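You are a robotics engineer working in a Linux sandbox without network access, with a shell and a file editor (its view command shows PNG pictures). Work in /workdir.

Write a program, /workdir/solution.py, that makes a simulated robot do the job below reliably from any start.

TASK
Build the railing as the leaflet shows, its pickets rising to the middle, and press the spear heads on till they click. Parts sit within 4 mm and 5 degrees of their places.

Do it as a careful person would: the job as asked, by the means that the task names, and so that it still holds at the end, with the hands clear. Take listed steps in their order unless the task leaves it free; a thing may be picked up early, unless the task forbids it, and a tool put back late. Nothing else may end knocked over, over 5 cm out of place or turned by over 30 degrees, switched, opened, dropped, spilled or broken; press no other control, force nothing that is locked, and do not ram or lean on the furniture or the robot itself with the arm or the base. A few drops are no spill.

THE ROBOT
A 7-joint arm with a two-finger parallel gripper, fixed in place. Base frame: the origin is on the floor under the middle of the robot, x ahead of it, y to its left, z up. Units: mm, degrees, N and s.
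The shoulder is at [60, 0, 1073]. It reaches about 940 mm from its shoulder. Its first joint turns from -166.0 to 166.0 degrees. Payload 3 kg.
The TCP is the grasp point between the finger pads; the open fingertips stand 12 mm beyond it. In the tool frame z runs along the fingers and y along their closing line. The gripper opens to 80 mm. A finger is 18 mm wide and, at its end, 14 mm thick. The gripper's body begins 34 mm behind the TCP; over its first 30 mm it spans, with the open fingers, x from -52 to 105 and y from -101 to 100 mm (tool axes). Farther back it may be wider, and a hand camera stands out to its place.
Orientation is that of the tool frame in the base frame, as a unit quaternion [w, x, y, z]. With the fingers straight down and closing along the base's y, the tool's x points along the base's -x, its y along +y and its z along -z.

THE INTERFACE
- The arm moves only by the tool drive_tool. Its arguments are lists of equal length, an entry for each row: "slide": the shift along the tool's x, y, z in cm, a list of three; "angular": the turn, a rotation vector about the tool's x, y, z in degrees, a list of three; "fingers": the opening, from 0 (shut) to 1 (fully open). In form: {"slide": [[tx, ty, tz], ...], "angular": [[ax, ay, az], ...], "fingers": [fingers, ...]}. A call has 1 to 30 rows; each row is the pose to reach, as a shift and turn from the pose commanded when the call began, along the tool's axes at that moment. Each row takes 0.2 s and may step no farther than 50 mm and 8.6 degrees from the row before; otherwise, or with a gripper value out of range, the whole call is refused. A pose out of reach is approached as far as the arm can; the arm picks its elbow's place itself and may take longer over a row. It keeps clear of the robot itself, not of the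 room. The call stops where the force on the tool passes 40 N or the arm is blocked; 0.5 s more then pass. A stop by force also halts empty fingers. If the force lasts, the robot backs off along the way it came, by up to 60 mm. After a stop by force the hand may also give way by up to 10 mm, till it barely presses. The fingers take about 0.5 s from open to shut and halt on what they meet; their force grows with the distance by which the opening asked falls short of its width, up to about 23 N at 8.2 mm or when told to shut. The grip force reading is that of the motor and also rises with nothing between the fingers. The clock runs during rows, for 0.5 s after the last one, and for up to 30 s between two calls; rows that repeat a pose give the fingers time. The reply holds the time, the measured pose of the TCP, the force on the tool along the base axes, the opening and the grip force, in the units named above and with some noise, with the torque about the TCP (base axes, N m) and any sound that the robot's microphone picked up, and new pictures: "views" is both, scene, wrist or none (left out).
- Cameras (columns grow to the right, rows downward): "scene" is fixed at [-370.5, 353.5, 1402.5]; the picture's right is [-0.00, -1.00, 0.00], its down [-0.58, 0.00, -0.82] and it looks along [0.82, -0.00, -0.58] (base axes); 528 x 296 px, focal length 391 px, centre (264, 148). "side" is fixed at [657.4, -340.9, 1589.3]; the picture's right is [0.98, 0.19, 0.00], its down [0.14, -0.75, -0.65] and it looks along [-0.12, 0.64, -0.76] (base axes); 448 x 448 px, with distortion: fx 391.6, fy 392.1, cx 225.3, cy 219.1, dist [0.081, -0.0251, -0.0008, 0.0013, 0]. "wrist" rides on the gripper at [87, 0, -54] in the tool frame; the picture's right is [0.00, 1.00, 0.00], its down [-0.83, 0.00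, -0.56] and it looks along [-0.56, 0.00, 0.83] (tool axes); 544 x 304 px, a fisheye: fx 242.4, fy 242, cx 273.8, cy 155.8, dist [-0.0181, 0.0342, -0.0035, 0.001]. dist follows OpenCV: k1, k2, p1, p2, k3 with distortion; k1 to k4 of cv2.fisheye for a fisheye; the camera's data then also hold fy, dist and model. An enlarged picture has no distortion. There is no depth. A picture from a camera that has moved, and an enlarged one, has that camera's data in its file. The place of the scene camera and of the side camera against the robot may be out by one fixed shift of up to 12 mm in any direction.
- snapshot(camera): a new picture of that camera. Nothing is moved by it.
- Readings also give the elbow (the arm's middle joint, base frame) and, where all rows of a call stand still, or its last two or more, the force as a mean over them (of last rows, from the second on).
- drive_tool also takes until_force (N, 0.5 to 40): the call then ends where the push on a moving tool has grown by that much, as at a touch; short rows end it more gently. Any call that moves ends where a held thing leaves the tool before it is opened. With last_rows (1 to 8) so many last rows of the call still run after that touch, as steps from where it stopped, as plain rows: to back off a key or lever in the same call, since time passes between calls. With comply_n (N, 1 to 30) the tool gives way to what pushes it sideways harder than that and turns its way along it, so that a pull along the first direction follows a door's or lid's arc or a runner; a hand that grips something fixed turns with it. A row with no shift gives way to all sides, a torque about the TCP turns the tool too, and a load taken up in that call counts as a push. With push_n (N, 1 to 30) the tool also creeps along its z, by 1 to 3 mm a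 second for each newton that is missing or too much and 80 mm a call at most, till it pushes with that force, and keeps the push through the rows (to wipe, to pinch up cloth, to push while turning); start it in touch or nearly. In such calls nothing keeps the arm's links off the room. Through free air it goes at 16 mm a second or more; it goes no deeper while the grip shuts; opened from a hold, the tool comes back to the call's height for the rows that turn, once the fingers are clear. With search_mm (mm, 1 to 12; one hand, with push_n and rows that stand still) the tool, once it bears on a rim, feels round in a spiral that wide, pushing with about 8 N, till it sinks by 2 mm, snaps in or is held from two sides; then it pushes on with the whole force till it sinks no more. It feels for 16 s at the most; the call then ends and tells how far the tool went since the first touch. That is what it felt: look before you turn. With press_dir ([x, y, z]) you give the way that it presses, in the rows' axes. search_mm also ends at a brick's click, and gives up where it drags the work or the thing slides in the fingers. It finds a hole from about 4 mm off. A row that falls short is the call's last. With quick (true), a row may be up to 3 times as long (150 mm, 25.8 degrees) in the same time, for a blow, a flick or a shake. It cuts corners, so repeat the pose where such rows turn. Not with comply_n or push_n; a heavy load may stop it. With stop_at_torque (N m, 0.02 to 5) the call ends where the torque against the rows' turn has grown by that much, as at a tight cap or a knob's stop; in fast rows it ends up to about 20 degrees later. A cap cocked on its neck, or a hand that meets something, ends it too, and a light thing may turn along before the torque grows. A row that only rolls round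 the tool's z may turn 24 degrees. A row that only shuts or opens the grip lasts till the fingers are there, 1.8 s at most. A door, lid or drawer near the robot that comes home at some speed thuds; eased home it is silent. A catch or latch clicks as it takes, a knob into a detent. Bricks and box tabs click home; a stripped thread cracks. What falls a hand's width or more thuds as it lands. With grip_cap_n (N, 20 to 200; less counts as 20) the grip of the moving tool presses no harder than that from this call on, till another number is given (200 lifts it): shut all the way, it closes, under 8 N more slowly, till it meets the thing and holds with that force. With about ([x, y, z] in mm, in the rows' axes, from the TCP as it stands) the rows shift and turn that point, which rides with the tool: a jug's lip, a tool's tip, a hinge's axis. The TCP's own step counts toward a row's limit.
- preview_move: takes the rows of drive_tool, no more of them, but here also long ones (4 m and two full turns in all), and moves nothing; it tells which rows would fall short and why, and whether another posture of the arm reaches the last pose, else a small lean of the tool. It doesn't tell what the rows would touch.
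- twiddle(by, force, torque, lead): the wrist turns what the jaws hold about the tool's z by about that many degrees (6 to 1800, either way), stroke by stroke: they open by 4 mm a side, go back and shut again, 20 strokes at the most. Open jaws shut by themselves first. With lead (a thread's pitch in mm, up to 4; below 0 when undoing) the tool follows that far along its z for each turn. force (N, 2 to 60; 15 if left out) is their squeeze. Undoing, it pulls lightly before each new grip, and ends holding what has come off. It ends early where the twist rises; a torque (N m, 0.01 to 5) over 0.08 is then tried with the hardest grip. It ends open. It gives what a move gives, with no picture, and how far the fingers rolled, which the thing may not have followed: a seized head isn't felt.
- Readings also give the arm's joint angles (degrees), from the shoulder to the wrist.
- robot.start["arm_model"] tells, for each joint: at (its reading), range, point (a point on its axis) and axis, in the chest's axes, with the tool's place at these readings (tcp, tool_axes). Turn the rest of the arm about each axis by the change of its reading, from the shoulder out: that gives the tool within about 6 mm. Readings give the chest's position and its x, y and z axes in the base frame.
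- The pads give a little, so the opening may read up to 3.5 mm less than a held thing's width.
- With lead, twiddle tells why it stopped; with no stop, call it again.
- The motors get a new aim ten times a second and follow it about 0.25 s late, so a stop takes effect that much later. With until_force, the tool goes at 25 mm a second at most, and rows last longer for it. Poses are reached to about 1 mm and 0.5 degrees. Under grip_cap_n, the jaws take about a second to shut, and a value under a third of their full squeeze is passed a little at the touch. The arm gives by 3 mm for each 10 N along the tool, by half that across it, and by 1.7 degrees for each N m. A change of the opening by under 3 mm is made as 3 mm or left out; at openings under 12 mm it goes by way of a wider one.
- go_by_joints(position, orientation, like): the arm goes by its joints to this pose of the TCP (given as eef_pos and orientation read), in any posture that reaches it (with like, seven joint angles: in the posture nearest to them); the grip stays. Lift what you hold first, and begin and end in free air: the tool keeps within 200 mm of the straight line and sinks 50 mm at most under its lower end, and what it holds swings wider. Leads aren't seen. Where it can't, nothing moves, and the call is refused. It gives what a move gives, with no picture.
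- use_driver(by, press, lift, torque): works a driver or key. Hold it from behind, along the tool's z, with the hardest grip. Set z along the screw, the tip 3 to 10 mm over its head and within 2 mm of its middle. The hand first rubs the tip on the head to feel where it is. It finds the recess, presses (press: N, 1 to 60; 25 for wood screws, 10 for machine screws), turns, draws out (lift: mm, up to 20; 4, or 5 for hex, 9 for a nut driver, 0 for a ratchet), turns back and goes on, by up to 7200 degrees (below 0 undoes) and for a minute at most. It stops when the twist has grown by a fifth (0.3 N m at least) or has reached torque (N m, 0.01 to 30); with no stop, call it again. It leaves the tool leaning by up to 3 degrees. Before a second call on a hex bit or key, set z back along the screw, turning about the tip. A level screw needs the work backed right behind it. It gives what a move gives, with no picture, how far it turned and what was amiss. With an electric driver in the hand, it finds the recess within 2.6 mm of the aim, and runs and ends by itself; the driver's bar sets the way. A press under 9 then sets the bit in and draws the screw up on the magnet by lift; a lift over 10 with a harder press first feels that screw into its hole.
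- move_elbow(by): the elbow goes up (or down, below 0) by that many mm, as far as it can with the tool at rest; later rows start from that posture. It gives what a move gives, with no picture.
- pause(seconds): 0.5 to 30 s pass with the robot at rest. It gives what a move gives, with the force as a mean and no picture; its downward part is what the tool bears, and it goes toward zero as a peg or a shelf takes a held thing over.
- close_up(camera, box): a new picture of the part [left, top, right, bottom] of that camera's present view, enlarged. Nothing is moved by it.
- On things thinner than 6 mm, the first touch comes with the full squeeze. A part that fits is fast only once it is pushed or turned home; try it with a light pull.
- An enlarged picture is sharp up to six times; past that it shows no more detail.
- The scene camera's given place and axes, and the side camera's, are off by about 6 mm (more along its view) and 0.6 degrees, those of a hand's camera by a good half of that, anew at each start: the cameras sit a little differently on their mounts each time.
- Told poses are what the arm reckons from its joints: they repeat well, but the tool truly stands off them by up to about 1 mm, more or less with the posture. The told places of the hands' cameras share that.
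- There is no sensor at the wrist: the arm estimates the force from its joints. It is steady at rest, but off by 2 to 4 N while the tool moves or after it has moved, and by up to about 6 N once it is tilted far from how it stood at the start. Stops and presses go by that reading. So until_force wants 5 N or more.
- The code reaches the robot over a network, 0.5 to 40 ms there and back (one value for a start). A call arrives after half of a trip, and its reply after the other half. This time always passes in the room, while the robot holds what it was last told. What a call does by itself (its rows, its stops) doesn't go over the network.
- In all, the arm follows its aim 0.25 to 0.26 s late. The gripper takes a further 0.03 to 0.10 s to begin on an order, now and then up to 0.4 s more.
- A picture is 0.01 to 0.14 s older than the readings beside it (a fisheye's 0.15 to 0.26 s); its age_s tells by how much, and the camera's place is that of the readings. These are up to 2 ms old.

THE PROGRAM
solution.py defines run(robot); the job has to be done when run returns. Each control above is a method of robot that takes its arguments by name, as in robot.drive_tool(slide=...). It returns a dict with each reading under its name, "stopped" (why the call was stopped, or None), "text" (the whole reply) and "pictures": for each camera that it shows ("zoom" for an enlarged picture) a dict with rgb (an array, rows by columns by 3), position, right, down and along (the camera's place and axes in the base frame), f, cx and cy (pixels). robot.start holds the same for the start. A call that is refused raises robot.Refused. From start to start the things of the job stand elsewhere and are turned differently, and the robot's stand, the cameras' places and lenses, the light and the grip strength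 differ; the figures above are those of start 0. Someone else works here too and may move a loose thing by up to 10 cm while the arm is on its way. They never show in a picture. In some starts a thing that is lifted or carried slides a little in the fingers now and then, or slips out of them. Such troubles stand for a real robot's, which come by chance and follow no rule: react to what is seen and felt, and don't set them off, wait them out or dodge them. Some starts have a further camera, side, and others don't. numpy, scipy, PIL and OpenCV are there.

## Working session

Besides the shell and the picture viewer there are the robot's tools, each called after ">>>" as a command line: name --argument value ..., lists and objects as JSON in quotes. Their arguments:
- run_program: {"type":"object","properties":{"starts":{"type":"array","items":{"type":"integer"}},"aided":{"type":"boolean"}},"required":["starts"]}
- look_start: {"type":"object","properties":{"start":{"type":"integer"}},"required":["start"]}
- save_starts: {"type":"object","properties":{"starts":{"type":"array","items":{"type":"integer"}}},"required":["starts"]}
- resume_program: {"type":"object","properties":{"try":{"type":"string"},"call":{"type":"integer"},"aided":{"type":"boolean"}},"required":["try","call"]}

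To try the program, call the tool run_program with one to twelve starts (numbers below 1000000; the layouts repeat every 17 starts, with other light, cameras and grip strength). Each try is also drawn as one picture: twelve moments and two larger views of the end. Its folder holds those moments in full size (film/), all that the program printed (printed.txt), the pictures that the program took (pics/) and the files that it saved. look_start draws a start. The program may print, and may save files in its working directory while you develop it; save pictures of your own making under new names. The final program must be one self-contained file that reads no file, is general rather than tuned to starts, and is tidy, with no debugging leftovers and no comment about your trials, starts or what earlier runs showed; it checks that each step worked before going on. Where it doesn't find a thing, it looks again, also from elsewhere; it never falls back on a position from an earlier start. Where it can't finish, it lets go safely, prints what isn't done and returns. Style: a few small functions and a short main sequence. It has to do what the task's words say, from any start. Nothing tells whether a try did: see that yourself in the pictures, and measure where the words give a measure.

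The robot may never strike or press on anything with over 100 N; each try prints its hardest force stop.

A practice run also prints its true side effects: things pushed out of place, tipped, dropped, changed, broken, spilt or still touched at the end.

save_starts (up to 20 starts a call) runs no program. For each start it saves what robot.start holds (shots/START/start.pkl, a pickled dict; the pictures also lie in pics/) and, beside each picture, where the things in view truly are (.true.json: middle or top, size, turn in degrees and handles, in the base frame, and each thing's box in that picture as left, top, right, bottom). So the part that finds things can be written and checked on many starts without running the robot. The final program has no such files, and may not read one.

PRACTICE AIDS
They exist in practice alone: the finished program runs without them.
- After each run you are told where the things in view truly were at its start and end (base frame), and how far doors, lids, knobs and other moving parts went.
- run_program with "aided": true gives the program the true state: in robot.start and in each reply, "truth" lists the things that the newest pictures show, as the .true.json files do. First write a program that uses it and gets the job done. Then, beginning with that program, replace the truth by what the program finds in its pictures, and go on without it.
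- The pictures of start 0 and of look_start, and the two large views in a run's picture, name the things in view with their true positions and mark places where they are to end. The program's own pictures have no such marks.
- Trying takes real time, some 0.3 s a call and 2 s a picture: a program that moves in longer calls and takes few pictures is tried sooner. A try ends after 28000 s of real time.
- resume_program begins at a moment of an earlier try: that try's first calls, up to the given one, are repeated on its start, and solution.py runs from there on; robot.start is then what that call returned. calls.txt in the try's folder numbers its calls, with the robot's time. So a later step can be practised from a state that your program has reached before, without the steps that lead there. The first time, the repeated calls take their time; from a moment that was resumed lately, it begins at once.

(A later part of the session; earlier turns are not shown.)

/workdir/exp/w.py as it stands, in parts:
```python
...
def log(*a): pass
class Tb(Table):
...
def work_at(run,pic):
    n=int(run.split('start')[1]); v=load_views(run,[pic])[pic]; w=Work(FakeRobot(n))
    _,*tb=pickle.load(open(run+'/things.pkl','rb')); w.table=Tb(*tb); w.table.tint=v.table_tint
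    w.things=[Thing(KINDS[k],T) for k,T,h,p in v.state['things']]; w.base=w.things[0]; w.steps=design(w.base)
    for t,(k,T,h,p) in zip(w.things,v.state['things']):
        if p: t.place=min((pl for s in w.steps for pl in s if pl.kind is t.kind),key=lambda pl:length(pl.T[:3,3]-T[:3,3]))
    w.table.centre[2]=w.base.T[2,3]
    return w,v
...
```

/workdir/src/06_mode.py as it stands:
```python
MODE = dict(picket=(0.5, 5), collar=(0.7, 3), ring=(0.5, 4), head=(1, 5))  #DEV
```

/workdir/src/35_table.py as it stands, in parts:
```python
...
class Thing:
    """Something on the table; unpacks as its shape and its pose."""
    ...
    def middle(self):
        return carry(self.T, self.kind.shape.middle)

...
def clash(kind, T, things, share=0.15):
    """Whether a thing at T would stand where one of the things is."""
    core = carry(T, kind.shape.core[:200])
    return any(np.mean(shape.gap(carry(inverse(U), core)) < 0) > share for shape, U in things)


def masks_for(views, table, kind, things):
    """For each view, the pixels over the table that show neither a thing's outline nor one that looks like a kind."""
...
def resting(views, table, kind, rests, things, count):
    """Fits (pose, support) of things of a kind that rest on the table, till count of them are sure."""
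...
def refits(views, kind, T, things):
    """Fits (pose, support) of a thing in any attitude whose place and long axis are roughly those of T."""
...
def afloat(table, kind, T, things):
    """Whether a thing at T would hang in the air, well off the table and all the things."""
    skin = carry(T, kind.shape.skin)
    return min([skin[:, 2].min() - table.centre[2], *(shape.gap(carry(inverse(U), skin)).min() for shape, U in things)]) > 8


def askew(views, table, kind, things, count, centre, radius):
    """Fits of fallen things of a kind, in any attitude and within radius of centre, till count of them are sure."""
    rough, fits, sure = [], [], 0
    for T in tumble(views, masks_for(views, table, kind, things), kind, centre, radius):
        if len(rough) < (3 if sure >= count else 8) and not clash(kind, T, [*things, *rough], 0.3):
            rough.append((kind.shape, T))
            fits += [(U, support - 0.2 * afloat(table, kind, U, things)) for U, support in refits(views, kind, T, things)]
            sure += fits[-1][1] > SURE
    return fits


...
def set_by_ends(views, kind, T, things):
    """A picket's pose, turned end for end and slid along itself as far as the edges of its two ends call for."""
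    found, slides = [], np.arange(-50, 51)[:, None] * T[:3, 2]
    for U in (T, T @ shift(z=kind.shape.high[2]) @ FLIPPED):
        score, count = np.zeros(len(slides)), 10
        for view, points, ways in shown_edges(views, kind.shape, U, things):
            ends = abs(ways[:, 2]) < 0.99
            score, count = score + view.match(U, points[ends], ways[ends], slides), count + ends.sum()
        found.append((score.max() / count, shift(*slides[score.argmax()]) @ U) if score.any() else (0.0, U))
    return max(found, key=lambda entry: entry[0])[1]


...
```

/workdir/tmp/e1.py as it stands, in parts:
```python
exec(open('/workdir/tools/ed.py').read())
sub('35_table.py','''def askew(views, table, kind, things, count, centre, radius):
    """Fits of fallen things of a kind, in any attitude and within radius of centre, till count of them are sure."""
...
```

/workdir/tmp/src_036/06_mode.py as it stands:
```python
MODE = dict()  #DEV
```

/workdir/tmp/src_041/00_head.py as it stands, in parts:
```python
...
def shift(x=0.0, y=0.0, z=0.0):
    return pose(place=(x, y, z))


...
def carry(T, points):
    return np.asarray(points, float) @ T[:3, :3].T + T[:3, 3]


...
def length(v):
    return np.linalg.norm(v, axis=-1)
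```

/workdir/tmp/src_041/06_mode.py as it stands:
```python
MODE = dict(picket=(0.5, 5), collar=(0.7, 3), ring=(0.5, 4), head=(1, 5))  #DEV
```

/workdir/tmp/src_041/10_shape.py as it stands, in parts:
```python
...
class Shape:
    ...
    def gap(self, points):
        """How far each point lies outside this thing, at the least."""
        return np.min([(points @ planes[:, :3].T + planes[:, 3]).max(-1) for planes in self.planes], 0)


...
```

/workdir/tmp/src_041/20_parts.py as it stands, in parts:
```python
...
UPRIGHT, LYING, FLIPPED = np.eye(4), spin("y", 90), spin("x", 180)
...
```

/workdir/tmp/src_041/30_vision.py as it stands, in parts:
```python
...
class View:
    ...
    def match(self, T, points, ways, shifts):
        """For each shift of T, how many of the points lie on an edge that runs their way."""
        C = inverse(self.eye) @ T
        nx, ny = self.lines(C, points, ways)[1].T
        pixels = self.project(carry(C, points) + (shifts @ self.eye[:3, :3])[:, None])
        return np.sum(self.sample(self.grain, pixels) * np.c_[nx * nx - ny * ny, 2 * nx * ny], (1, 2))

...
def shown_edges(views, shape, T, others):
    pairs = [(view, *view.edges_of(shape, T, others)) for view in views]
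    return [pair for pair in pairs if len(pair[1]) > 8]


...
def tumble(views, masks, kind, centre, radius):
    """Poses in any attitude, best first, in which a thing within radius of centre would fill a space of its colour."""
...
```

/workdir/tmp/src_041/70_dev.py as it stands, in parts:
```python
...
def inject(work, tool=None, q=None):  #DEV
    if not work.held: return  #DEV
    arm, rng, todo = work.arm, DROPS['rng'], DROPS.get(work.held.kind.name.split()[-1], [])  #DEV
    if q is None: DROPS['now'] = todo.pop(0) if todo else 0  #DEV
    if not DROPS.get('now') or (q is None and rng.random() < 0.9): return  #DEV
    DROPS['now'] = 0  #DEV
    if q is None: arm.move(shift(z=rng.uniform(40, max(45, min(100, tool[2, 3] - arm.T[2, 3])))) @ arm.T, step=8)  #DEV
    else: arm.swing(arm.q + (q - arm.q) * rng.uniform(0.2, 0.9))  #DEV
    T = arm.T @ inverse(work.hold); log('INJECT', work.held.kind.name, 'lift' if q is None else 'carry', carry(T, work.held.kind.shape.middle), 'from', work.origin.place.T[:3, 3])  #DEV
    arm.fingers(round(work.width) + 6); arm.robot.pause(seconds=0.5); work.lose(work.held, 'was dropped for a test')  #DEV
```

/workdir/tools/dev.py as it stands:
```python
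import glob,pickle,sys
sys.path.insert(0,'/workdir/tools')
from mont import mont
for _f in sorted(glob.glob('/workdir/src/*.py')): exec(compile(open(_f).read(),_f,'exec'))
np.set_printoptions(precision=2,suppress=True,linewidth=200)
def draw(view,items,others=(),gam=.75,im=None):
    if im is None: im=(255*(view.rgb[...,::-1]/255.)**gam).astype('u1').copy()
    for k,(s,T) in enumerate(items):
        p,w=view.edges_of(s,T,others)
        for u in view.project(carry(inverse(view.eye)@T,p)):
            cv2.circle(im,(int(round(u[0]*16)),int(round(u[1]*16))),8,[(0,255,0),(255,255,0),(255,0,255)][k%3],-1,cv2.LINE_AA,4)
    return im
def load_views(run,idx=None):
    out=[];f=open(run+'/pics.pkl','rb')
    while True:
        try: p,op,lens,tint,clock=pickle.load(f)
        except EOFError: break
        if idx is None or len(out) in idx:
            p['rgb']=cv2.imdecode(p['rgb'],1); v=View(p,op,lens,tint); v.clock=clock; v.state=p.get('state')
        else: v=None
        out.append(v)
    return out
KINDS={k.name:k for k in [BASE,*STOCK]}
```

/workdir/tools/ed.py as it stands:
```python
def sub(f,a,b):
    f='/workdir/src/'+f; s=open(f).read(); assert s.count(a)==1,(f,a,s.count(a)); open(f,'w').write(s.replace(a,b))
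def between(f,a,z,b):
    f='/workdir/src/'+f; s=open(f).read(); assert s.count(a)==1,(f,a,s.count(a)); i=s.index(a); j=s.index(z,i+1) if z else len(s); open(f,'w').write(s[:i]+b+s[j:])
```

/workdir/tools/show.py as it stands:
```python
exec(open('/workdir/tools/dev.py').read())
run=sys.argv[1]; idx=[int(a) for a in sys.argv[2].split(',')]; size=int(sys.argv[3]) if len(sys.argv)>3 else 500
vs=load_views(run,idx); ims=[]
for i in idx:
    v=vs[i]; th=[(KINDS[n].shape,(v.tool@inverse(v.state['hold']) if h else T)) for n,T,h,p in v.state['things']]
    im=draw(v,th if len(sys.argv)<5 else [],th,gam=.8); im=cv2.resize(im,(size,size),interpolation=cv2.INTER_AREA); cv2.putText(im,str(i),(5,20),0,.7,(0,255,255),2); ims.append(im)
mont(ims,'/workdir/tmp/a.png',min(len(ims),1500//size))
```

```bash
cd /workdir && cat > tmp/e2.py <<'EOF'
exec(open('/workdir/tools/ed.py').read())
between('35_table.py','''    found, slides = [], np.arange(-50, 51)''','''    return max(found''','''    found, slides = [], np.arange(-50, 51)[:, None] * T[:3, 2]
    for U in (T, T @ shift(z=kind.shape.high[2]) @ FLIPPED):
        score, count = 0.0, 10
        for view, points, ways in shown_edges(views, kind.shape, U, things):
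            ends = abs(ways[:, 2]) < 0.99
            score, count = score + view.match(U, points[ends], ways[ends], slides), count + ends.sum()
        score = score / count - length(slides) / 700
        found.append((score.max(), shift(*slides[score.argmax()]) @ U))
''')
sub('35_table.py','''    return min([skin[:, 2].min() - table.centre[2], *(shape.gap(carry(inverse(U), skin)).min() for shape, U in things)]) > 8
''','''    gaps = [shape.gap(carry(inverse(U), skin)).min() for shape, U in things]
    return min([skin[:, 2].min() - table.centre[2], *gaps]) > 8
''')
sub('35_table.py','''            fits += [(U, support - 0.2 * afloat(table, kind, U, things)) for U, support in refits(views, kind, T, things)]
''','''            fits += [(U, support - 0.2 * afloat(table, kind, U, things))
                     for U, support in refits(views, kind, T, things)]
''')
EOF
python tmp/e2.py; cat > exp/tips7.py <<'EOF'
exec(open('/workdir/exp/w.py').read())
cases=pickle.load(open('/workdir/tmp/tipcases3.pkl','rb'))
for i,(run,name,pics,T,oth,tr) in enumerate(cases):
    views=[v for v in load_views(run,pics) if v is not None]; kind=KINDS[name]; others=[Thing(KINDS[k],U) for k,U in oth]
    _,*tb=pickle.load(open(run+'/things.pkl','rb')); table=Tb(*tb)
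    G=set_by_ends(views,kind,T,others)
    res=[]
    for s in (-40,-20,20,40):
        U=set_by_ends(views,kind,T@shift(z=s),others)
        res.append(f"{'ok ' if U[:3,2]@G[:3,2]>0 else 'FLIP'}{length(carry(U,kind.shape.middle)-carry(G,kind.shape.middle)):.0f}")
    print(i,run[-12:],carry(G,kind.shape.middle)-tr['centre'],G[:3,2]@T[:3,2],afloat(table,kind,G,others),*res,flush=True)
print(set_by_ends(views,kind,shift(5000)@T,others))
EOF
python exp/tips7.py; python - <<'EOF'
import glob
n=0
for f in sorted(glob.glob('/workdir/runs/0[2-4]*/log.txt')):
    L=open(f).read().split('\n')
    for i,l in enumerate(L):
        if 'out of reach' in l: n+=1; print(f,i,l[:150],'|',L[i+2][:30])
print(n)
EOF
```

```text
0 /022_start62 [-0.5   0.63  0.46] 1.0000000000000004 False ok 0 ok 0 ok 0 ok 0
1 /022_start73 [-0.27 -1.03 -0.81] 1.0000000000000002 False ok 0 ok 0 ok 0 ok 0
2 /022_start83 [-2.86  0.99 -0.29] 1.0000000000000002 False ok 0 ok 0 ok 0 ok 0
3 /022_start84 [ 0.61 -0.17 -0.55] 1.0 False ok 0 ok 0 ok 0 ok 1
4 /022_start99 [  93.3  -219.26  -77.01] 0.9999999999999996 False FLIP26 ok 0 FLIP26 FLIP26
5 /039_start15 [-1.72  0.36  0.07] 1.0000000000000009 False ok 0 ok 0 ok 0 ok 0
6 /039_start15 [-0.65  0.76 -0.36] 0.9999999999999999 False ok 0 ok 0 ok 0 ok 0
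7 /039_start15 [-1.1   0.7  -0.26] 1.0000000000000007 False ok 0 ok 0 ok 0 ok 0
8 /039_start15 [-0.76  0.7  -0.27] 0.9999999999999997 False ok 0 ok 0 ok 0 ok 0
9 041_start148 [-0.86  0.51 -0.5 ] -1.0000000000000004 False ok 0 ok 0 ok 0 ok 0
10 041_start148 [-0.16  0.49  0.17] 1.0 False ok 0 ok 0 ok 0 ok 0
11 041_start150 [ 0.64  2.1  -0.23] 1.0000000000000007 False ok 0 ok 0 ok 0 FLIP6
12 041_start151 [-0.33 -0.07  0.38] 0.9999999999999996 False ok 1 ok 0 ok 0 ok 0
13 041_start151 [ 0.53 -0.31  0.28] 1.0000000000000004 False ok 0 ok 0 ok 0 ok 0
14 041_start152 [-0.03 -0.16  0.86] 0.9999999999999996 False ok 0 ok 0 ok 0 ok 0
15 041_start152 [ 0.97 -0.17  1.06] -0.9999999999999997 False ok 0 ok 0 ok 0 ok 0
[[  -0.99   -0.03    0.16 5719.25]
 [   0.16   -0.04    0.99   22.  ]
 [  -0.02    1.      0.04  746.33]
 [   0.      0.      0.      1.  ]]
0
```

```bash
cd /workdir && cat > exp/afl.py <<'EOF'
exec(open('/workdir/exp/w.py').read())
import re
n=0
for f in sorted(glob.glob('/workdir/runs/0[2-4]*/log.txt')):
    L=open(f).read().split('\n'); run=f[:-8]; todo={}
    for i,l in enumerate(L):
        m=re.match(r'  found close ([a-z ]+) \[',l)
        if m:
            nxt=next((int(x.split()[1]) for x in L[i:] if x.startswith('   pic')),None)
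            if nxt: todo.setdefault(nxt,[]).append((m.group(1),np.array([float(x) for x in re.findall(r'\] \[([^\]]*)\]',l)[0].split()]),l))
    if not todo or not glob.glob(run+'/pics.pkl'): continue
    _,*tb=pickle.load(open(run+'/things.pkl','rb')); table=Tb(*tb)
    g=open(run+'/pics.pkl','rb'); k=0
    while k<=max(todo):
        try: p=pickle.load(g)[0]
        except EOFError: break
        for name,mid,l in todo.get(k,[]):
            things=[Thing(KINDS[a],T) for a,T,h,pl in p['state']['things'] if a in KINDS]
            c=[t for t in things if t.kind.name==name and length(t.middle-mid)<1]
            if c:
                n+=1
                if afloat(table,c[0].kind,c[0].T,[t for t in things if t is not c[0]]): print(run[-12:],l[:200])
        k+=1
print(n)
EOF
python exp/afl.py
```

```text
/022_start84   found close ring [0.25 0.24 0.56 0.26 0.42 0.22 0.19 0.32 0.24] [512.23 170.13 820.66] 130.39 
033_start109   found close ring [0.17 0.43 0.58 0.22 0.35 0.34 0.38 0.22 0.24] [603.56 481.37 832.54] 123.69 TRUE [ 63.6  49.4 -26.5] tilt 90
033_start109   found close ring [0.04 0.59 0.39 0.41 0.67] [546.51 565.89 886.55] 120.37 TRUE [98.5 47.9 27.5] tilt 90
55
```

```bash
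cd /workdir && echo 'MODE = dict(picket=(1, 5))  #DEV' > src/06_mode.py && sed -i 's/ if TRUTH.get(.now.) and length(work.base.T\[:2, 3\] - (398, 490)) > 4 else/ if TRUTH.get("now") else/; s/rng.uniform(0.2, 0.9))  #DEV/rng.uniform(0.1, 0.7))  #DEV/' src/70_dev.py && grep -n "MODE\|uniform" src/70_dev.py && bash tools/build.sh
```

```text
7:    for name, (chance, count) in MODE.items() if TRUTH.get("now") else ():  #DEV
15:    if q is None: arm.move(shift(z=rng.uniform(40, max(45, min(100, tool[2, 3] - arm.T[2, 3])))) @ arm.T, step=8)  #DEV
16:    else: arm.swing(arm.q + (q - arm.q) * rng.uniform(0.1, 0.7))  #DEV
1939 solution.py
```

>>> run_program --starts '[148,152,155,156,157,158,159,160]' --aided true

```text
start 148: the program ran to its end; ended at 1151 s after 656 calls; force stops 0; side effects: none; picture: runs/042_start148/film.png
truly, at the start (base frame, mm): bottom rail middle [527.0, 486.0, 759.0], turned -45.0 degrees; short picket middle [304.0, 731.0, 830.0], turned -61.0 degrees; medium picket middle [366.0, 621.0, 840.0], turned -61.0 degrees; long picket middle [283.0, 768.0, 850.0], turned -61.0 degrees; medium picket middle [325.0, 694.0, 840.0], turned -61.0 degrees; short picket middle [345.0, 658.0, 830.0], turned -61.0 degrees; cast collar middle [604.0, 697.0, 765.0], turned -51.0 degrees; cast collar middle [185.0, 538.0, 765.0], turned 117.0 degrees; cast collar middle [162.0, 627.0, 765.0], turned 160.0 degrees; channel rail middle [460.0, 340.0, 759.0], turned -25.0 degrees; flat rail middle [435.0, 290.0, 756.0], turned -25.0 degrees; iron ring middle [671.0, 331.0, 774.0], turned -49.0 degrees; iron ring middle [713.0, 368.0, 774.0], turned -49.0 degrees; iron ring middle [726.0, 268.0, 774.0], turned -49.0 degrees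; iron ring middle [768.0, 305.0, 774.0], turned -49.0 degrees; spear head middle [641.0, 52.0, 749.0], turned 171.0 degrees
truly, at the end (base frame, mm): bottom rail middle [527.0, 486.0, 759.0], turned -45.0 degrees; short picket middle [617.0, 396.0, 837.0], turned 135.0 degrees; medium picket middle [572.0, 441.0, 847.0], turned -135.0 degrees; long picket middle [527.0, 486.0, 857.0], turned -135.0 degrees; medium picket middle [482.0, 532.0, 847.0], turned -45.0 degrees; short picket middle [437.0, 577.0, 837.0], turned -45.0 degrees; cast collar middle [527.0, 486.0, 803.0], turned -46.0 degrees; cast collar middle [617.0, 396.0, 803.0], turned 45.0 degrees; cast collar middle [437.0, 577.0, 803.0], turned -137.0 degrees; channel rail middle [527.0, 487.0, 833.0], turned 135.0 degrees; flat rail middle [528.0, 486.0, 887.0], turned 135.0 degrees; iron ring middle [594.0, 418.0, 859.0], turned -45.0 degrees; iron ring middle [550.0, 463.0, 859.0], turned 135.0 degrees; iron ring middle [460.0, 555.0, 859.0], turned -46.0 degrees; iron ring middle [504.0, 510.0, 859.0], turned -45.0 degrees; spear head middle [617.0, 395.0, 931.0], turned -45.0 degrees

start 152: the program ran to its end; ended at 1183 s after 631 calls; force stops 0; side effects: none; picture: runs/042_start152/film.png
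truly, at the start (base frame, mm): bottom rail middle [649.0, 69.0, 759.0], turned -104.0 degrees; short picket middle [716.0, 413.0, 830.0], turned -71.0 degrees; medium picket middle [756.0, 294.0, 840.0], turned -71.0 degrees; long picket middle [702.0, 453.0, 850.0], turned -71.0 degrees; medium picket middle [729.0, 373.0, 840.0], turned -71.0 degrees; short picket middle [743.0, 333.0, 830.0], turned -71.0 degrees; cast collar middle [456.0, 299.0, 765.0], turned 133.0 degrees; cast collar middle [583.0, 393.0, 765.0], turned 15.0 degrees; cast collar middle [732.0, 573.0, 765.0], turned -94.0 degrees; channel rail middle [496.0, 84.0, 759.0], turned -86.0 degrees; flat rail middle [440.0, 79.0, 756.0], turned -86.0 degrees; iron ring middle [663.0, -251.0, 774.0], turned -95.0 degrees; iron ring middle [719.0, -256.0, 774.0], turned -95.0 degrees; iron ring middle [655.0, -334.0, 774.0], turned -95.0 degrees; iron ring middle [711.0, -340.0, 774.0], turned -95.0 degrees; spear head middle [457.0, -205.0, 749.0], turned -110.0 degrees
truly, at the end (base frame, mm): bottom rail middle [649.0, 69.0, 759.0], turned -104.0 degrees; short picket middle [618.0, -55.0, 837.0], turned -104.0 degrees; medium picket middle [665.0, 132.0, 847.0], turned -104.0 degrees; long picket middle [649.0, 70.0, 857.0], turned -14.0 degrees; medium picket middle [633.0, 7.0, 847.0], turned -104.0 degrees; short picket middle [680.0, 194.0, 837.0], turned -104.0 degrees; cast collar middle [649.0, 69.0, 803.0], turned 166.0 degrees; cast collar middle [680.0, 193.0, 803.0], turned -105.0 degrees; cast collar middle [618.0, -54.0, 803.0], turned -14.0 degrees; channel rail middle [649.0, 70.0, 833.0], turned 76.0 degrees; flat rail middle [650.0, 70.0, 887.0], turned -104.0 degrees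; iron ring middle [673.0, 164.0, 859.0], turned 76.0 degrees; iron ring middle [627.0, -23.0, 859.0], turned -104.0 degrees; iron ring middle [657.0, 102.0, 859.0], turned 76.0 degrees; iron ring middle [641.0, 39.0, 859.0], turned 76.0 degrees; spear head middle [633.0, 7.0, 951.0], turned -104.0 degrees

start 155: the program ran to its end; ended at 1126 s after 616 calls; force stops 0; side effects: none; picture: runs/042_start155/film.png
truly, at the start (base frame, mm): bottom rail middle [544.0, 551.0, 759.0], turned 45.0 degrees; short picket middle [256.0, 716.0, 830.0], turned -53.0 degrees; medium picket middle [332.0, 616.0, 840.0], turned -53.0 degrees; long picket middle [231.0, 750.0, 850.0], turned -53.0 degrees; medium picket middle [281.0, 683.0, 840.0], turned -53.0 degrees; short picket middle [307.0, 649.0, 830.0], turned -53.0 degrees; cast collar middle [384.0, 745.0, 765.0], turned 14.0 degrees; cast collar middle [174.0, 589.0, 765.0], turned -109.0 degrees; cast collar middle [137.0, 852.0, 765.0], turned 158.0 degrees; channel rail middle [401.0, 404.0, 759.0], turned -41.0 degrees; flat rail middle [364.0, 362.0, 756.0], turned -41.0 degrees; iron ring middle [720.0, 289.0, 774.0], turned -48.0 degrees; iron ring middle [761.0, 326.0, 774.0], turned -48.0 degrees; iron ring middle [775.0, 226.0, 774.0], turned -48.0 degrees; iron ring middle [817.0, 263.0, 774.0], turned -48.0 degrees; spear head middle [618.0, 168.0, 749.0], turned 136.0 degrees
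truly, at the end (base frame, mm): bottom rail middle [544.0, 551.0, 759.0], turned 45.0 degrees; short picket middle [453.0, 460.0, 837.0], turned -134.0 degrees; medium picket middle [589.0, 596.0, 847.0], turned -45.0 degrees; long picket middle [544.0, 551.0, 857.0], turned 134.0 degrees; medium picket middle [498.0, 506.0, 847.0], turned -135.0 degrees; short picket middle [634.0, 641.0, 837.0], turned -135.0 degrees; cast collar middle [543.0, 550.0, 803.0], turned 43.0 degrees; cast collar middle [635.0, 641.0, 803.0], turned 135.0 degrees; cast collar middle [453.0, 460.0, 803.0], turned 47.0 degrees; channel rail middle [544.0, 551.0, 833.0], turned 45.0 degrees; flat rail middle [544.0, 551.0, 887.0], turned 45.0 degrees; iron ring middle [612.0, 618.0, 859.0], turned 45.0 degrees; iron ring middle [522.0, 528.0, 859.0], turned 44.0 degrees; iron ring middle [566.0, 573.0, 859.0], turned -135.0 degrees; iron ring middle [477.0, 483.0, 859.0], turned -134.0 degrees; spear head middle [634.0, 641.0, 931.0], turned -45.0 degrees

start 156: the program ran to its end; ended at 1099 s after 632 calls; force stops 0; side effects: none; picture: runs/042_start156/film.png
truly, at the start (base frame, mm): bottom rail middle [398.0, 490.0, 759.0], turned -41.0 degrees; short picket middle [185.0, 744.0, 830.0], turned -43.0 degrees; medium picket middle [278.0, 659.0, 840.0], turned -43.0 degrees; long picket middle [155.0, 772.0, 850.0], turned -43.0 degrees; medium picket middle [216.0, 716.0, 840.0], turned -43.0 degrees; short picket middle [247.0, 687.0, 830.0], turned -43.0 degrees; cast collar middle [52.0, 687.0, 765.0], turned 111.0 degrees; cast collar middle [271.0, 777.0, 765.0], turned 71.0 degrees; cast collar middle [52.0, 573.0, 765.0], turned -142.0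 degrees; channel rail middle [296.0, 428.0, 759.0], turned -43.0 degrees; flat rail middle [258.0, 387.0, 756.0], turned -43.0 degrees; iron ring middle [620.0, 276.0, 774.0], turned -38.0 degrees; iron ring middle [655.0, 320.0, 774.0], turned -38.0 degrees; iron ring middle [686.0, 224.0, 774.0], turned -38.0 degrees; iron ring middle [721.0, 268.0, 774.0], turned -38.0 degrees; spear head middle [571.0, 540.0, 749.0], turned 146.0 degrees
truly, at the end (base frame, mm): bottom rail middle [398.0, 490.0, 759.0], turned -41.0 degrees; short picket middle [494.0, 407.0, 837.0], turned -131.0 degrees; medium picket middle [350.0, 532.0, 847.0], turned -131.0 degrees; long picket middle [398.0, 491.0, 857.0], turned 137.0 degrees; medium picket middle [446.0, 448.0, 847.0], turned -41.0 degrees; short picket middle [301.0, 575.0, 837.0], turned -132.0 degrees; cast collar middle [301.0, 575.0, 803.0], turned 48.0 degrees; cast collar middle [494.0, 407.0, 803.0], turned -131.0 degrees; cast collar middle [397.0, 491.0, 803.0], turned -133.0 degrees; channel rail middle [398.0, 491.0, 833.0], turned -41.0 degrees; flat rail middle [398.0, 491.0, 887.0], turned -41.0 degrees; iron ring middle [375.0, 512.0, 859.0], turned 138.0 degrees; iron ring middle [472.0, 428.0, 859.0], turned -41.0 degrees; iron ring middle [327.0, 553.0, 859.0], turned 139.0 degrees; iron ring middle [421.0, 471.0, 859.0], turned 136.0 degrees; spear head middle [301.0, 575.0, 931.0], turned 139.0 degrees

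start 157: the program ran to its end; ended at 1303 s after 728 calls; force stops 0; side effects: none; picture: runs/042_start157/film.png
truly, at the start (base frame, mm): bottom rail middle [385.0, 489.0, 759.0], turned -41.0 degrees; short picket middle [166.0, 741.0, 830.0], turned -24.0 degrees; medium picket middle [281.0, 689.0, 840.0], turned -24.0 degrees; long picket middle [128.0, 758.0, 850.0], turned -24.0 degrees; medium picket middle [204.0, 723.0, 840.0], turned -24.0 degrees; short picket middle [243.0, 706.0, 830.0], turned -24.0 degrees; cast collar middle [125.0, 540.0, 765.0], turned 43.0 degrees; cast collar middle [178.0, 581.0, 765.0], turned 170.0 degrees; cast collar middle [422.0, 658.0, 765.0], turned -36.0 degrees; channel rail middle [287.0, 389.0, 759.0], turned -40.0 degrees; flat rail middle [251.0, 346.0, 756.0], turned -40.0 degrees; iron ring middle [584.0, 236.0, 774.0], turned -10.0 degrees; iron ring middle [594.0, 291.0, 774.0], turned -10.0 degrees; iron ring middle [667.0, 222.0, 774.0], turned -10.0 degrees; iron ring middle [677.0, 277.0, 774.0], turned -10.0 degrees; spear head middle [696.0, 98.0, 749.0], turned 48.0 degrees
truly, at the end (base frame, mm): bottom rail middle [385.0, 489.0, 759.0], turned -41.0 degrees; short picket middle [481.0, 405.0, 837.0], turned -131.0 degrees; medium picket middle [337.0, 531.0, 847.0], turned -41.0 degrees; long picket middle [385.0, 489.0, 857.0], turned -131.0 degrees; medium picket middle [434.0, 446.0, 847.0], turned -131.0 degrees; short picket middle [289.0, 573.0, 837.0], turned -131.0 degrees; cast collar middle [289.0, 573.0, 803.0], turned -42.0 degrees; cast collar middle [385.0, 489.0, 803.0], turned 139.0 degrees; cast collar middle [481.0, 405.0, 803.0], turned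 -131.0 degrees; channel rail middle [385.0, 489.0, 833.0], turned 139.0 degrees; flat rail middle [386.0, 489.0, 887.0], turned -41.0 degrees; iron ring middle [362.0, 509.0, 859.0], turned 139.0 degrees; iron ring middle [458.0, 425.0, 859.0], turned 139.0 degrees; iron ring middle [314.0, 551.0, 859.0], turned 139.0 degrees; iron ring middle [411.0, 468.0, 859.0], turned -41.0 degrees; spear head middle [289.0, 573.0, 931.0], turned 139.0 degrees

start 158: the program ran to its end; ended at 1020 s after 594 calls; force stops 0; side effects: none; picture: runs/042_start158/film.png
truly, at the start (base frame, mm): bottom rail middle [534.0, 480.0, 759.0], turned 150.0 degrees; short picket middle [292.0, 726.0, 830.0], turned -45.0 degrees; medium picket middle [381.0, 637.0, 840.0], turned -45.0 degrees; long picket middle [262.0, 756.0, 850.0], turned -45.0 degrees; medium picket middle [322.0, 696.0, 840.0], turned -45.0 degrees; short picket middle [351.0, 667.0, 830.0], turned -45.0 degrees; cast collar middle [250.0, 446.0, 765.0], turned 2.0 degrees; cast collar middle [267.0, 604.0, 765.0], turned -79.0 degrees; cast collar middle [583.0, 723.0, 765.0], turned -163.0 degrees; channel rail middle [458.0, 344.0, 759.0], turned -42.0 degrees; flat rail middle [421.0, 302.0, 756.0], turned -42.0 degrees; iron ring middle [763.0, 262.0, 774.0], turned -78.0 degrees; iron ring middle [818.0, 274.0, 774.0], turned -78.0 degrees; iron ring middle [781.0, 180.0, 774.0], turned -78.0 degrees; iron ring middle [836.0, 192.0, 774.0], turned -78.0 degrees; spear head middle [590.0, 171.0, 749.0], turned 121.0 degrees
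truly, at the end (base frame, mm): bottom rail middle [534.0, 480.0, 759.0], turned 150.0 degrees; short picket middle [423.0, 544.0, 837.0], turned -30.0 degrees; medium picket middle [590.0, 448.0, 847.0], turned -30.0 degrees; long picket middle [534.0, 480.0, 857.0], turned -120.0 degrees; medium picket middle [479.0, 512.0, 847.0], turned -30.0 degrees; short picket middle [646.0, 417.0, 837.0], turned -30.0 degrees; cast collar middle [423.0, 544.0, 803.0], turned -30.0 degrees; cast collar middle [535.0, 480.0, 803.0], turned -120.0 degrees; cast collar middle [646.0, 417.0, 803.0], turned -30.0 degrees; channel rail middle [535.0, 481.0, 833.0], turned 150.0 degrees; flat rail middle [535.0, 481.0, 887.0], turned -30.0 degrees; iron ring middle [564.0, 464.0, 859.0], turned 150.0 degrees; iron ring middle [451.0, 528.0, 859.0], turned -30.0 degrees; iron ring middle [619.0, 433.0, 859.0], turned -31.0 degrees; iron ring middle [508.0, 496.0, 859.0], turned -30.0 degrees; spear head middle [534.0, 480.0, 971.0], turned -120.0 degrees

start 159: the program ran to its end; ended at 1151 s after 646 calls; force stops 0; side effects: none; picture: runs/042_start159/film.png
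truly, at the start (base frame, mm): bottom rail middle [466.0, 570.0, 759.0], turned 47.0 degrees; short picket middle [339.0, 789.0, 830.0], turned -68.0 degrees; medium picket middle [386.0, 672.0, 840.0], turned -68.0 degrees; long picket middle [324.0, 828.0, 850.0], turned -68.0 degrees; medium picket middle [355.0, 750.0, 840.0], turned -68.0 degrees; short picket middle [371.0, 711.0, 830.0], turned -68.0 degrees; cast collar middle [242.0, 669.0, 765.0], turned 129.0 degrees; cast collar middle [225.0, 490.0, 765.0], turned 4.0 degrees; cast collar middle [130.0, 515.0, 765.0], turned -95.0 degrees; channel rail middle [374.0, 352.0, 759.0], turned -51.0 degrees; flat rail middle [330.0, 317.0, 756.0], turned -51.0 degrees; iron ring middle [622.0, 198.0, 774.0], turned -55.0 degrees; iron ring middle [667.0, 230.0, 774.0], turned -55.0 degrees; iron ring middle [670.0, 129.0, 774.0], turned -55.0 degrees; iron ring middle [716.0, 161.0, 774.0], turned -55.0 degrees; spear head middle [653.0, 340.0, 749.0], turned 22.0 degrees
truly, at the end (base frame, mm): bottom rail middle [466.0, 570.0, 759.0], turned 47.0 degrees; short picket middle [378.0, 476.0, 837.0], turned -43.0 degrees; medium picket middle [509.0, 617.0, 847.0], turned -133.0 degrees; long picket middle [465.0, 570.0, 857.0], turned -133.0 degrees; medium picket middle [422.0, 523.0, 847.0], turned -133.0 degrees; short picket middle [553.0, 664.0, 837.0], turned -133.0 degrees; cast collar middle [465.0, 570.0, 803.0], turned 47.0 degrees; cast collar middle [378.0, 476.0, 803.0], turned 47.0 degrees; cast collar middle [552.0, 664.0, 803.0], turned 137.0 degrees; channel rail middle [465.0, 571.0, 833.0], turned -133.0 degrees; flat rail middle [466.0, 571.0, 887.0], turned -133.0 degrees;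 iron ring middle [486.0, 593.0, 859.0], turned -133.0 degrees; iron ring middle [531.0, 642.0, 859.0], turned 47.0 degrees; iron ring middle [401.0, 501.0, 859.0], turned -133.0 degrees; iron ring middle [443.0, 546.0, 859.0], turned 46.0 degrees; spear head middle [465.0, 570.0, 971.0], turned -43.0 degrees

start 160: the program ran to its end; ended at 688 s after 304 calls; force stops 0; side effects: none; picture: runs/042_start160/film.png
truly, at the start (base frame, mm): bottom rail middle [518.0, 454.0, 759.0], turned 138.0 degrees; short picket middle [279.0, 749.0, 830.0], turned -81.0 degrees; medium picket middle [299.0, 624.0, 840.0], turned -81.0 degrees; long picket middle [272.0, 790.0, 850.0], turned -81.0 degrees; medium picket middle [286.0, 707.0, 840.0], turned -81.0 degrees; short picket middle [293.0, 666.0, 830.0], turned -81.0 degrees; cast collar middle [132.0, 559.0, 765.0], turned 8.0 degrees; cast collar middle [59.0, 640.0, 765.0], turned 20.0 degrees; cast collar middle [347.0, 452.0, 765.0], turned -150.0 degrees; channel rail middle [320.0, 319.0, 759.0], turned -41.0 degrees; flat rail middle [283.0, 277.0, 756.0], turned -41.0 degrees; iron ring middle [661.0, 257.0, 774.0], turned -43.0 degrees; iron ring middle [699.0, 298.0, 774.0], turned -43.0 degrees; iron ring middle [722.0, 200.0, 774.0], turned -43.0 degrees; iron ring middle [761.0, 241.0, 774.0], turned -43.0 degrees; spear head middle [427.0, 135.0, 749.0], turned -73.0 degrees
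truly, at the end (base frame, mm): bottom rail middle [518.0, 454.0, 759.0], turned 138.0 degrees; short picket middle [612.0, 367.0, 837.0], turned 48.0 degrees; medium picket middle [565.0, 411.0, 847.0], turned -43.0 degrees; long picket middle [272.0, 790.0, 850.0], turned -81.0 degrees; medium picket middle [286.0, 707.0, 840.0], turned -81.0 degrees; short picket middle [362.0, 629.0, 825.0], turned -90.0 degrees; cast collar middle [132.0, 559.0, 765.0], turned 8.0 degrees; cast collar middle [59.0, 640.0, 765.0], turned 20.0 degrees; cast collar middle [347.0, 452.0, 765.0], turned -150.0 degrees; channel rail middle [320.0, 319.0, 759.0], turned -41.0 degrees; flat rail middle [283.0, 277.0, 756.0], turned -41.0 degrees; iron ring middle [661.0, 257.0, 774.0], turned -43.0 degrees; iron ring middle [699.0, 298.0, 774.0], turned -43.0 degrees; iron ring middle [722.0, 200.0, 774.0], turned -43.0 degrees; iron ring middle [761.0, 241.0, 774.0], turned -43.0 degrees; spear head middle [427.0, 135.0, 749.0], turned -73.0 degrees
Stopped because a short picket is not where it was. Not done: long picket, medium picket, short picket, collar, collar, collar, channel rail, ring, ring, ring, ring, flat rail, spear head, spear head, spear head, spear head, spear head.
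```

```bash
cd /workdir; grep -E "INJECT|DRAG|TROUBLE|passed its limit|by its ends|TURN FREE" runs/042_start*/log.txt | cut -c1-200; grep -v "   mv\|   pic" runs/042_start160/log.txt | sed -n '/INJECT/,$p' | cut -c1-220
```

```text
runs/042_start148/log.txt:INJECT medium picket carry [ 458.57  502.66 1171.89] from [365.24 622.7  744.36]
runs/042_start148/log.txt:TROUBLE a medium picket was dropped for a test
runs/042_start148/log.txt:  by its ends [-0.86 -0.51 -0.  ] TRUE [-1.2  1.1 -0.3] tilt 90
runs/042_start152/log.txt:INJECT short picket carry [ 712.77  304.62 1089.92] from [742.92 334.14 745.49]
runs/042_start152/log.txt:TROUBLE a short picket was dropped for a test
runs/042_start152/log.txt:  by its ends [-0. -0.  1.] TRUE [ 1.  -1.3  0.8] tilt 0
runs/042_start155/log.txt:INJECT medium picket carry [470.58 620.94 919.17] from [330.27 617.37 744.62]
runs/042_start155/log.txt:TROUBLE a medium picket was dropped for a test
runs/042_start155/log.txt:  by its ends [0. 0. 1.] TRUE [-1.5  1.3  0. ] tilt 0
runs/042_start156/log.txt:INJECT short picket lift [186.5  744.14 873.66] from [186.53 744.25 744.6 ]
runs/042_start156/log.txt:TROUBLE a short picket was dropped for a test
runs/042_start157/log.txt:INJECT medium picket carry [295.57 659.82 921.81] from [205.06 723.23 744.55]
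runs/042_start157/log.txt:TROUBLE a medium picket was dropped for a test
runs/042_start157/log.txt:  by its ends [-0.47  0.89  0.  ] TRUE [ 1.   0.1 -0.6] tilt 90
runs/042_start157/log.txt:TROUBLE a medium picket has shifted in the fingers
runs/042_start158/log.txt:INJECT short picket lift [291.52 726.18 899.72] from [291.63 726.21 744.34]
runs/042_start158/log.txt:TROUBLE a short picket was dropped for a test
runs/042_start159/log.txt:INJECT medium picket carry [408.55 663.03 914.65] from [385.59 672.27 744.93]
runs/042_start159/log.txt:TROUBLE a medium picket was dropped for a test
runs/042_start159/log.txt:  by its ends [-0.  0.  1.] TRUE [ 0.1  0.3 -0.5] tilt 0
runs/042_start159/log.txt:TROUBLE a collar has turned in the fingers
runs/042_start160/log.txt:INJECT short picket carry [361.83 628.7  907.29] from [292.94 665.14 746.16]
runs/042_start160/log.txt:TROUBLE a short picket was dropped for a test
runs/042_start160/log.txt:  by its ends [0.5  0.13 0.86] 
runs/042_start160/log.txt:TROUBLE a short picket is not where it was
runs/042_start160/log.txt:  by its ends [-0.59 -0.33 -0.73] 
runs/042_start160/log.txt:TROUBLE a short picket is not where it was
runs/042_start160/log.txt:  by its ends [-0.2  -0.35 -0.92] 
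runs/042_start160/log.txt:TROUBLE a short picket is not where it was
runs/042_start160/log.txt:  by its ends [0.23 0.64 0.73] 
runs/042_start160/log.txt:TROUBLE a short picket is not where it was
INJECT short picket carry [361.83 628.7  907.29] from [292.94 665.14 746.16]
TROUBLE a short picket was dropped for a test
  base 0.76 [ 0.08  0.13  0.15  0.    0.   -0.03]
  sits short picket 0.02 [ 0.21 -0.56 -0.76 -0.45 -0.05 -0.22] share 0.05 across 0.71 
  sits short picket 0.01 [-1.51  1.57 -0.99  0.87  0.15  0.23] share 0.02 across 1.65 TRUE [ 61.2 -90.   12. ] tilt 0
slots [0.02] []
find short picket 1 [0.39 0.43 0.39 0.51 0.11 0.1  0.13 0.11]
askew short picket [0.39 0.43 0.39 0.51 0.11 0.1  0.13 0.11 0.81 0.85 0.58 0.57 0.81 0.94]
  found short picket 0.94 False [293.29 292.24 744.33] 94.57 
things {} z 740.92 cpu 173.7
  found close short picket [0.16 0.06 0.08 0.04 0.29 0.37 0.28 0.27 0.3  0.31 0.32 0.35 0.27 0.28 0.28 0.28 0.36 0.54] [326.26 370.99 802.02] 31.16 
  by its ends [0.5  0.13 0.86] 
transfer short picket grip 2 0.56 0.1 tops 75 71 goal [-128.    0.   12.]
  locate short picket 0.95 [ 0.55 -1.5   0.    0.    0.    0.26] TRUE [ 0.5 -0.7  1.1] tilt 0
  held short picket 0.94 [ 0.32  0.08 -0.41 -0.09  0.12 -0.01] TRUE [0.5 0.1 0.9] tilt 0
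  base 0.8 [-0.73 -0.84  0.01  0.   -0.   -0.1 ]
  held short picket 0.94 [ 0.03 -0.   -0.   -0.02 -0.16 -0.  ] TRUE [ 0.8 -0.2  1. ] tilt 0
  base 0.81 [-0.4  -0.36 -0.11 -0.   -0.   -0.06]
  lower short picket low 0.0 rise 26
  base 0.97 [-0.55 -0.14 -0.07  0.   -0.   -0.03]
  sits short picket 0.96 [-0.01  0.58  0.27  0.15  0.07 -0.02] share 0.96 across 0.25 TRUE [0.6 0.1 1. ] tilt 0
transfer medium picket grip 0 0.08 0.07 tops 75 71 goal [-64.   0.  12.]
  locate medium picket 0.98 [ 0.15 -1.38  0.01 -0.    0.    0.21] TRUE [ 1.  -0.1  1.3] tilt 0
  held medium picket 0.9 [-0.18  0.08  0.02 -0.08  0.17  0.  ] TRUE [0.2 0.5 1.6] tilt 0
  base 0.83 [ 0.47 -0.48  0.18  0.   -0.   -0.03]
  held medium picket 0.89 [-0.25 -0.01  0.1  -0.01  0.06 -0.  ] TRUE [0.9 0.3 1.2] tilt 0
  base 0.86 [ 0.54 -0.55 -0.05  0.    0.   -0.02]
  lower medium picket low 0.0 rise 26
  base 0.92 [ 0.02 -0.32  0.1  -0.   -0.    0.  ]
  sits medium picket 0.99 [-0.79 -0.33  0.29 -0.1   0.13  0.03] share 0.87 across 0.45 TRUE [0.9 0.5 1.3] tilt 0
transfer short picket grip 0 0.96 0.05 tops 75 71 goal [128.   0.  12.]
  locate short picket 0.01 [ 0.   -0.47 -0.16 -0.1   0.07 -0.2 ] 
  locate short picket 0.22 [-1.25 -0.35  0.51 -0.31  0.2  -0.6 ] 
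  locate short picket 0.18 [-0.14 -0.46 -0.08 -0.05  0.03 -0.1 ] 
  locate short picket 0.03 [-0.64 -0.45  0.18 -0.07  0.05 -0.14] 
TROUBLE a short picket is not where it was
  base 0.78 [ 0.07  1.04 -0.13  0.    0.    0.06]
  sits short picket 0.02 [-2.08  2.38 -0.44  0.79  1.    0.59] share 0.04 across 1.41 TRUE [ 61.  -89.3  12.5] tilt 0
slots [0.02 0.04 0.04] []
find short picket 1 [0.55 0.5  0.4  0.42 0.48 0.55 0.11 0.11 0.29 0.33 0.22 0.23]
askew short picket [ 0.55  0.5   0.4   0.42  0.48  0.55  0.11  0.11  0.29  0.33  0.22  0.23  0.8   0.76  0.9   0.9  -0.04 -0.04]
  found short picket 0.9 False [294.2  293.38 743.9 ] 93.87 
things {} z 740.93 cpu 308.47
  found close short picket [0.53 0.5  0.47 0.41 0.57 0.56 0.35 0.33 0.48 0.66] [252.63 384.92 808.25] 137.21 
  by its ends [-0.59 -0.33 -0.73] 
transfer short picket grip 10 2.62 9.21 tops 75 65 halt [695.7  -95.36 745.93]
  locate short picket 0.09 [-0.48  1.42  0.09  0.46  0.13  0.51] 
  locate short picket 0.31 [ 3.81 13.61 -6.91  5.7   1.69  6.42] 
  locate short picket 0.39 [ 6.79  3.67 -6.99 -1.73 -0.5  -1.94] 
  locate short picket 0.03 [ 0.56  0.55 -0.63  0.19  0.05  0.21] 
TROUBLE a short picket is not where it was
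  base 0.79 [ 0.06  1.33  0.2   0.   -0.    0.03]
  sits short picket 0.02 [-1.86  2.35  0.14  0.3   1.09  0.37] share 0.03 across 1.94 TRUE [ 60.3 -89.6  13.1] tilt 0
slots [0.02 0.02 0.06] []
find short picket 1 [0.53 0.52 0.48 0.48 0.09 0.1  0.25 0.23 0.2  0.17 0.15 0.14]
askew short picket [0.53 0.52 0.48 0.48 0.09 0.1  0.25 0.23 0.2  0.17 0.15 0.14 0.8  0.76 0.84 0.75 0.25 0.4 ]
  found short picket 0.84 False [293.48 292.57 744.19] 94.03 
things {} z 740.93 cpu 426.72
  found close short picket [ 0.18  0.17  0.45  0.43  0.34  0.37 -0.2  -0.2   0.33  0.27  0.32  0.45 -0.2  -0.2   0.33  0.3   0.51  0.68] [423.74 277.61 795.3 ] 156.37 
  by its ends [-0.2  -0.35 -0.92] 
transfer short picket grip 10 3.07 8.12 tops 80.25 65 halt [695.7  -95.36 745.93]
  locate short picket 0.1 [ 0.02  0.53  0.06  0.2  -0.08  0.48] 
  locate short picket 0.31 [-0.75 -1.    0.13  0.02 -0.02  0.06] 
  locate short picket 0.16 [ 0.38  0.29 -0.1   0.16 -0.07  0.39] 
  locate short picket 0.03 [ 0.18  1.7   0.25  0.25 -0.1   0.61] 
TROUBLE a short picket is not where it was
  base 0.79 [ 0.06  1.25  0.34  0.   -0.    0.05]
  sits short picket 0.01 [-1.1   3.43 -0.22  1.29 -0.27  0.25] share 0.02 across 2.14 TRUE [ 61.4 -90.1  12.7] tilt 0
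slots [0.02 0.02 0.04] []
find short picket 1 [0.47 0.41 0.95 0.96]
askew short picket [ 0.47  0.41  0.95  0.96  0.84  0.81 -0.04 -0.04  0.32  0.37  0.76  0.89]
  found short picket 0.96 False [295.32 284.35 745.9 ] 90.0 
things {} z 740.93 cpu 519.75
  found close short picket [ 0.29  0.22  0.4   0.41  0.34  0.36  0.61  0.55 -0.2  -0.2   0.21  0.28  0.24  0.22 -0.2  -0.2   0.23  0.21] [219.52 411.77 805.08] 43.15 
  by its ends [0.23 0.64 0.73] 
transfer short picket grip 0 1.11 0.05 tops 75 71 goal [128.   0.  12.]
  locate short picket 0.05 [-0.19  0.1  -0.12 -0.07 -0.04  0.09] 
  locate short picket 0.3 [ 6.31  4.66  7.31 -0.26 -0.15  0.32] 
  locate short picket 0.06 [ 0.58 -0.33  0.31 -0.06 -0.03  0.07] 
  locate short picket 0.2 [-4.47 12.94  2.27  3.29  1.84 -4.02] 
TROUBLE a short picket is not where it was
end 688.2 569.55
```

```bash
cd /workdir && grep -n "pic \|TROUBLE\|found " runs/042_start160/log.txt | cut -c1-60 | sed -n 14,100p | tr '\n' ';' | sed 's/  */ /g'; cat > exp/p160.py <<'EOF'
exec(open('/workdir/exp/w.py').read())
run='/workdir/runs/042_start160'
a=int(sys.argv[1])
views=[v for v in load_views(run,range(a,a+9)) if v is not None]
w,v=work_at(run,a+8)
things=[t for t in w.things if t.kind is not SHORT or t.place or length(t.middle[:2]-(279,749))<10]
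print([t.kind.name for t in things])
t=time.time()
rough=[]
for T in tumble(views, masks_for(views, w.table, SHORT, things), SHORT, w.table.centre, 650):
    if len(rough)<10 and not clash(SHORT,T,[*things,*rough],0.3):
        rough.append((SHORT.shape,T)); print(carry(T,SHORT.shape.middle),T[2,2].round(2),[round(float(s),2) for _,s in refits(views,SHORT,T,things)],flush=True)
print(time.time()-t); t=time.time()
for T,s in resting(views,w.table,SHORT,[UPRIGHT],things,1): print('rest',carry(T,SHORT.shape.middle),s)
print(time.time()-t)
EOF
```

```text
36: found channel rail 0.6 False [319.12 318.81 759.82] 0.2;38: found flat rail 0.8 True [282.76 276.58 757.54] 0.26 TR;40: found ring 0.82 True [698.48 298.9 774.41] 89.97 TRUE ;41: found ring 0.79 True [760.38 242.43 774.32] 89.98 TRUE ;42: found ring 0.78 True [660.7 257.67 774.32] 89.98 TRUE ;43: found ring 0.78 True [722.33 200.86 774.36] 89.96 TRUE ;45: found ring stand 0.69 True [710.16 249.78 747.97] 0.26 ;47: found trestle 0.59 False [300.72 296.84 747.91] 0.26 ;49: found collar 0.77 True [ 58.55 637.91 766.52] 0.26 TRUE;50: found collar 0.75 True [131.6 557.65 766.59] 0.26 TRUE;51: found collar 0.74 True [346.31 451.34 766.82] 0.26 TRUE;53: found spear head 0.75 True [427.16 134.44 749.88] 89.01;54: found spear head 0.7 True [403.82 389.6 750.13] 89.01 ;55: found spear head 0.7 True [496.74 276.77 750.06] 89.0 ;56: found spear head 0.68 True [525.64 219.77 750. ] 89.0 ;57: found spear head 0.68 True [543.41 136.67 749.99] 89.0 ;61: pic 11 f 929.9;71:TROUBLE a short picket was dropped for a test;75: pic 12 f 405.5;77: pic 13 f 405.5;79: pic 14 f 405.5;81: pic 15 f 405.5;83: pic 16 f 405.5;85: pic 17 f 405.5;87: pic 18 f 405.5;89: pic 19 f 405.5;91: pic 20 f 405.5;98: found short picket 0.94 False [293.29 292.24 744.33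] 94;102: pic 21 f 1033.9;104: pic 22 f 692.7;106: pic 23 f 890.7;107: found close short picket [0.16 0.06 0.08 0.04 0.29 0.3;112: pic 24 f 1097.5;122: pic 25 f 476.1;126: pic 26 f 491.7;136: pic 27 f 1152.5;141: pic 28 f 896.1;149: pic 29 f 398.7;153: pic 30 f 412.7;163: pic 31 f 907.9;169: pic 32 f 812.4;172: pic 33 f 1168.1;175: pic 34 f 1027.8;178: pic 35 f 1101.1;180:TROUBLE a short picket is not where it was;183: pic 36 f 405.5;185: pic 37 f 405.5;187: pic 38 f 405.5;189: pic 39 f 405.5;191: pic 40 f 405.5;193: pic 41 f 405.5;195: pic 42 f 405.5;197: pic 43 f 405.5;199: pic 44 f 405.5;205: found short picket 0.9 False [294.2 293.38 743.9 ] 93;209: pic 45 f 997.1;211: pic 46 f 724.3;213: pic 47 f 692.7;214: found close short picket [0.53 0.5 0.47 0.41 0.57 0.5;219: pic 48 f 317.9;223: pic 49 f 981.0;226: pic 50 f 1177.5;229: pic 51 f 952.1;231:TROUBLE a short picket is not where it was;234: pic 52 f 405.5;236: pic 53 f 405.5;238: pic 54 f 405.5;240: pic 55 f 405.5;242: pic 56 f 405.5;244: pic 57 f 405.5;246: pic 58 f 405.5;248: pic 59 f 405.5;250: pic 60 f 405.5;256: found short picket 0.84 False [293.48 292.57 744.19] 9;260: pic 61 f 997.1;262: pic 62 f 730.4;264: pic 63 f 890.7;265: found close short picket [ 0.18 0.17 0.45 0.43 0.3;272: pic 64 f 331.1;279: pic 65 f 896.9;282: pic 66 f 1082.6;285: pic 67 f 726.3;287:TROUBLE a short picket is not where it was;290: pic 68 f 405.5;292: pic 69 f 405.5;294: pic 70 f 405.5;296: pic 71 f 405.5;
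```

```bash
cd /workdir && export OMP_NUM_THREADS=1 OPENBLAS_NUM_THREADS=1; (python exp/p160.py 12 > tmp/o1.txt 2>&1 &) ; python exp/p160.py 36; sleep 5; cat tmp/o1.txt; rm -f tmp/a.png; python tools/show.py runs/042_start160 14,15,16,21,22,23
```

```text
['bottom rail', 'leaflet', 'picket stand', 'short picket', 'long picket', 'medium picket', 'medium picket', 'channel rail', 'flat rail', 'ring', 'ring', 'ring', 'ring', 'ring stand', 'trestle', 'collar', 'collar', 'collar', 'spear head', 'spear head', 'spear head', 'spear head', 'spear head']
[361.29 628.62 829.17] 1.0 [0.84, 0.8]
[293.77 290.91 750.65] -0.03 [0.94, 0.94]
[521.51 476.69 772.55] -0.04 [0.0, 0.0]
[577.97 426.67 823.68] -1.0 [0.47, 0.49]
[365.73 641.78 844.78] 0.96 [0.33, 0.34]
[294.33 286.57 763.51] -0.22 [0.46, 0.4]
[364.79 644.82 833.73] 0.96 [0.36, 0.39]
[364.94 640.95 913.52] -0.96 [0.29, 0.27]
[424.1  718.81 748.81] -0.01 [0.13, 0.14]
[376.97 674.43 799.23] 0.58 [0.24, 0.25]
37.996806383132935
rest [360.06 625.23 825.88] 0.46508828
rest [360.06 625.23 825.88] 0.46331608
rest [564.48 410.96 825.93] 0.89522266
rest [564.48 410.96 825.93] 0.8952247
3.0807809829711914
['bottom rail', 'leaflet', 'picket stand', 'short picket', 'long picket', 'medium picket', 'medium picket', 'channel rail', 'flat rail', 'ring', 'ring', 'ring', 'ring', 'ring stand', 'trestle', 'collar', 'collar', 'collar', 'spear head', 'spear head', 'spear head', 'spear head', 'spear head']
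[360.62 629.14 825.94] -1.0 [0.85, 0.89]
[535.13 465.03 769.39] -0.02 [0.62, 0.61]
[294.5  289.23 752.11] 0.05 [0.85, 0.98]
[377.82 675.18 796.21] 0.57 [0.21, 0.23]
[377.22 647.46 838.4 ] -0.78 [0.27, 0.22]
[358.48 769.04 748.14] -0.01 [0.27, 0.26]
[377.15 646.96 828.31] 0.92 [0.27, 0.25]
[295.61 273.88 824.75] 0.98 [0.36, 0.34]
[433.4  710.06 754.28] 0.13 [0.17, 0.15]
[365.85 643.55 870.77] 0.95 [0.32, 0.33]
```

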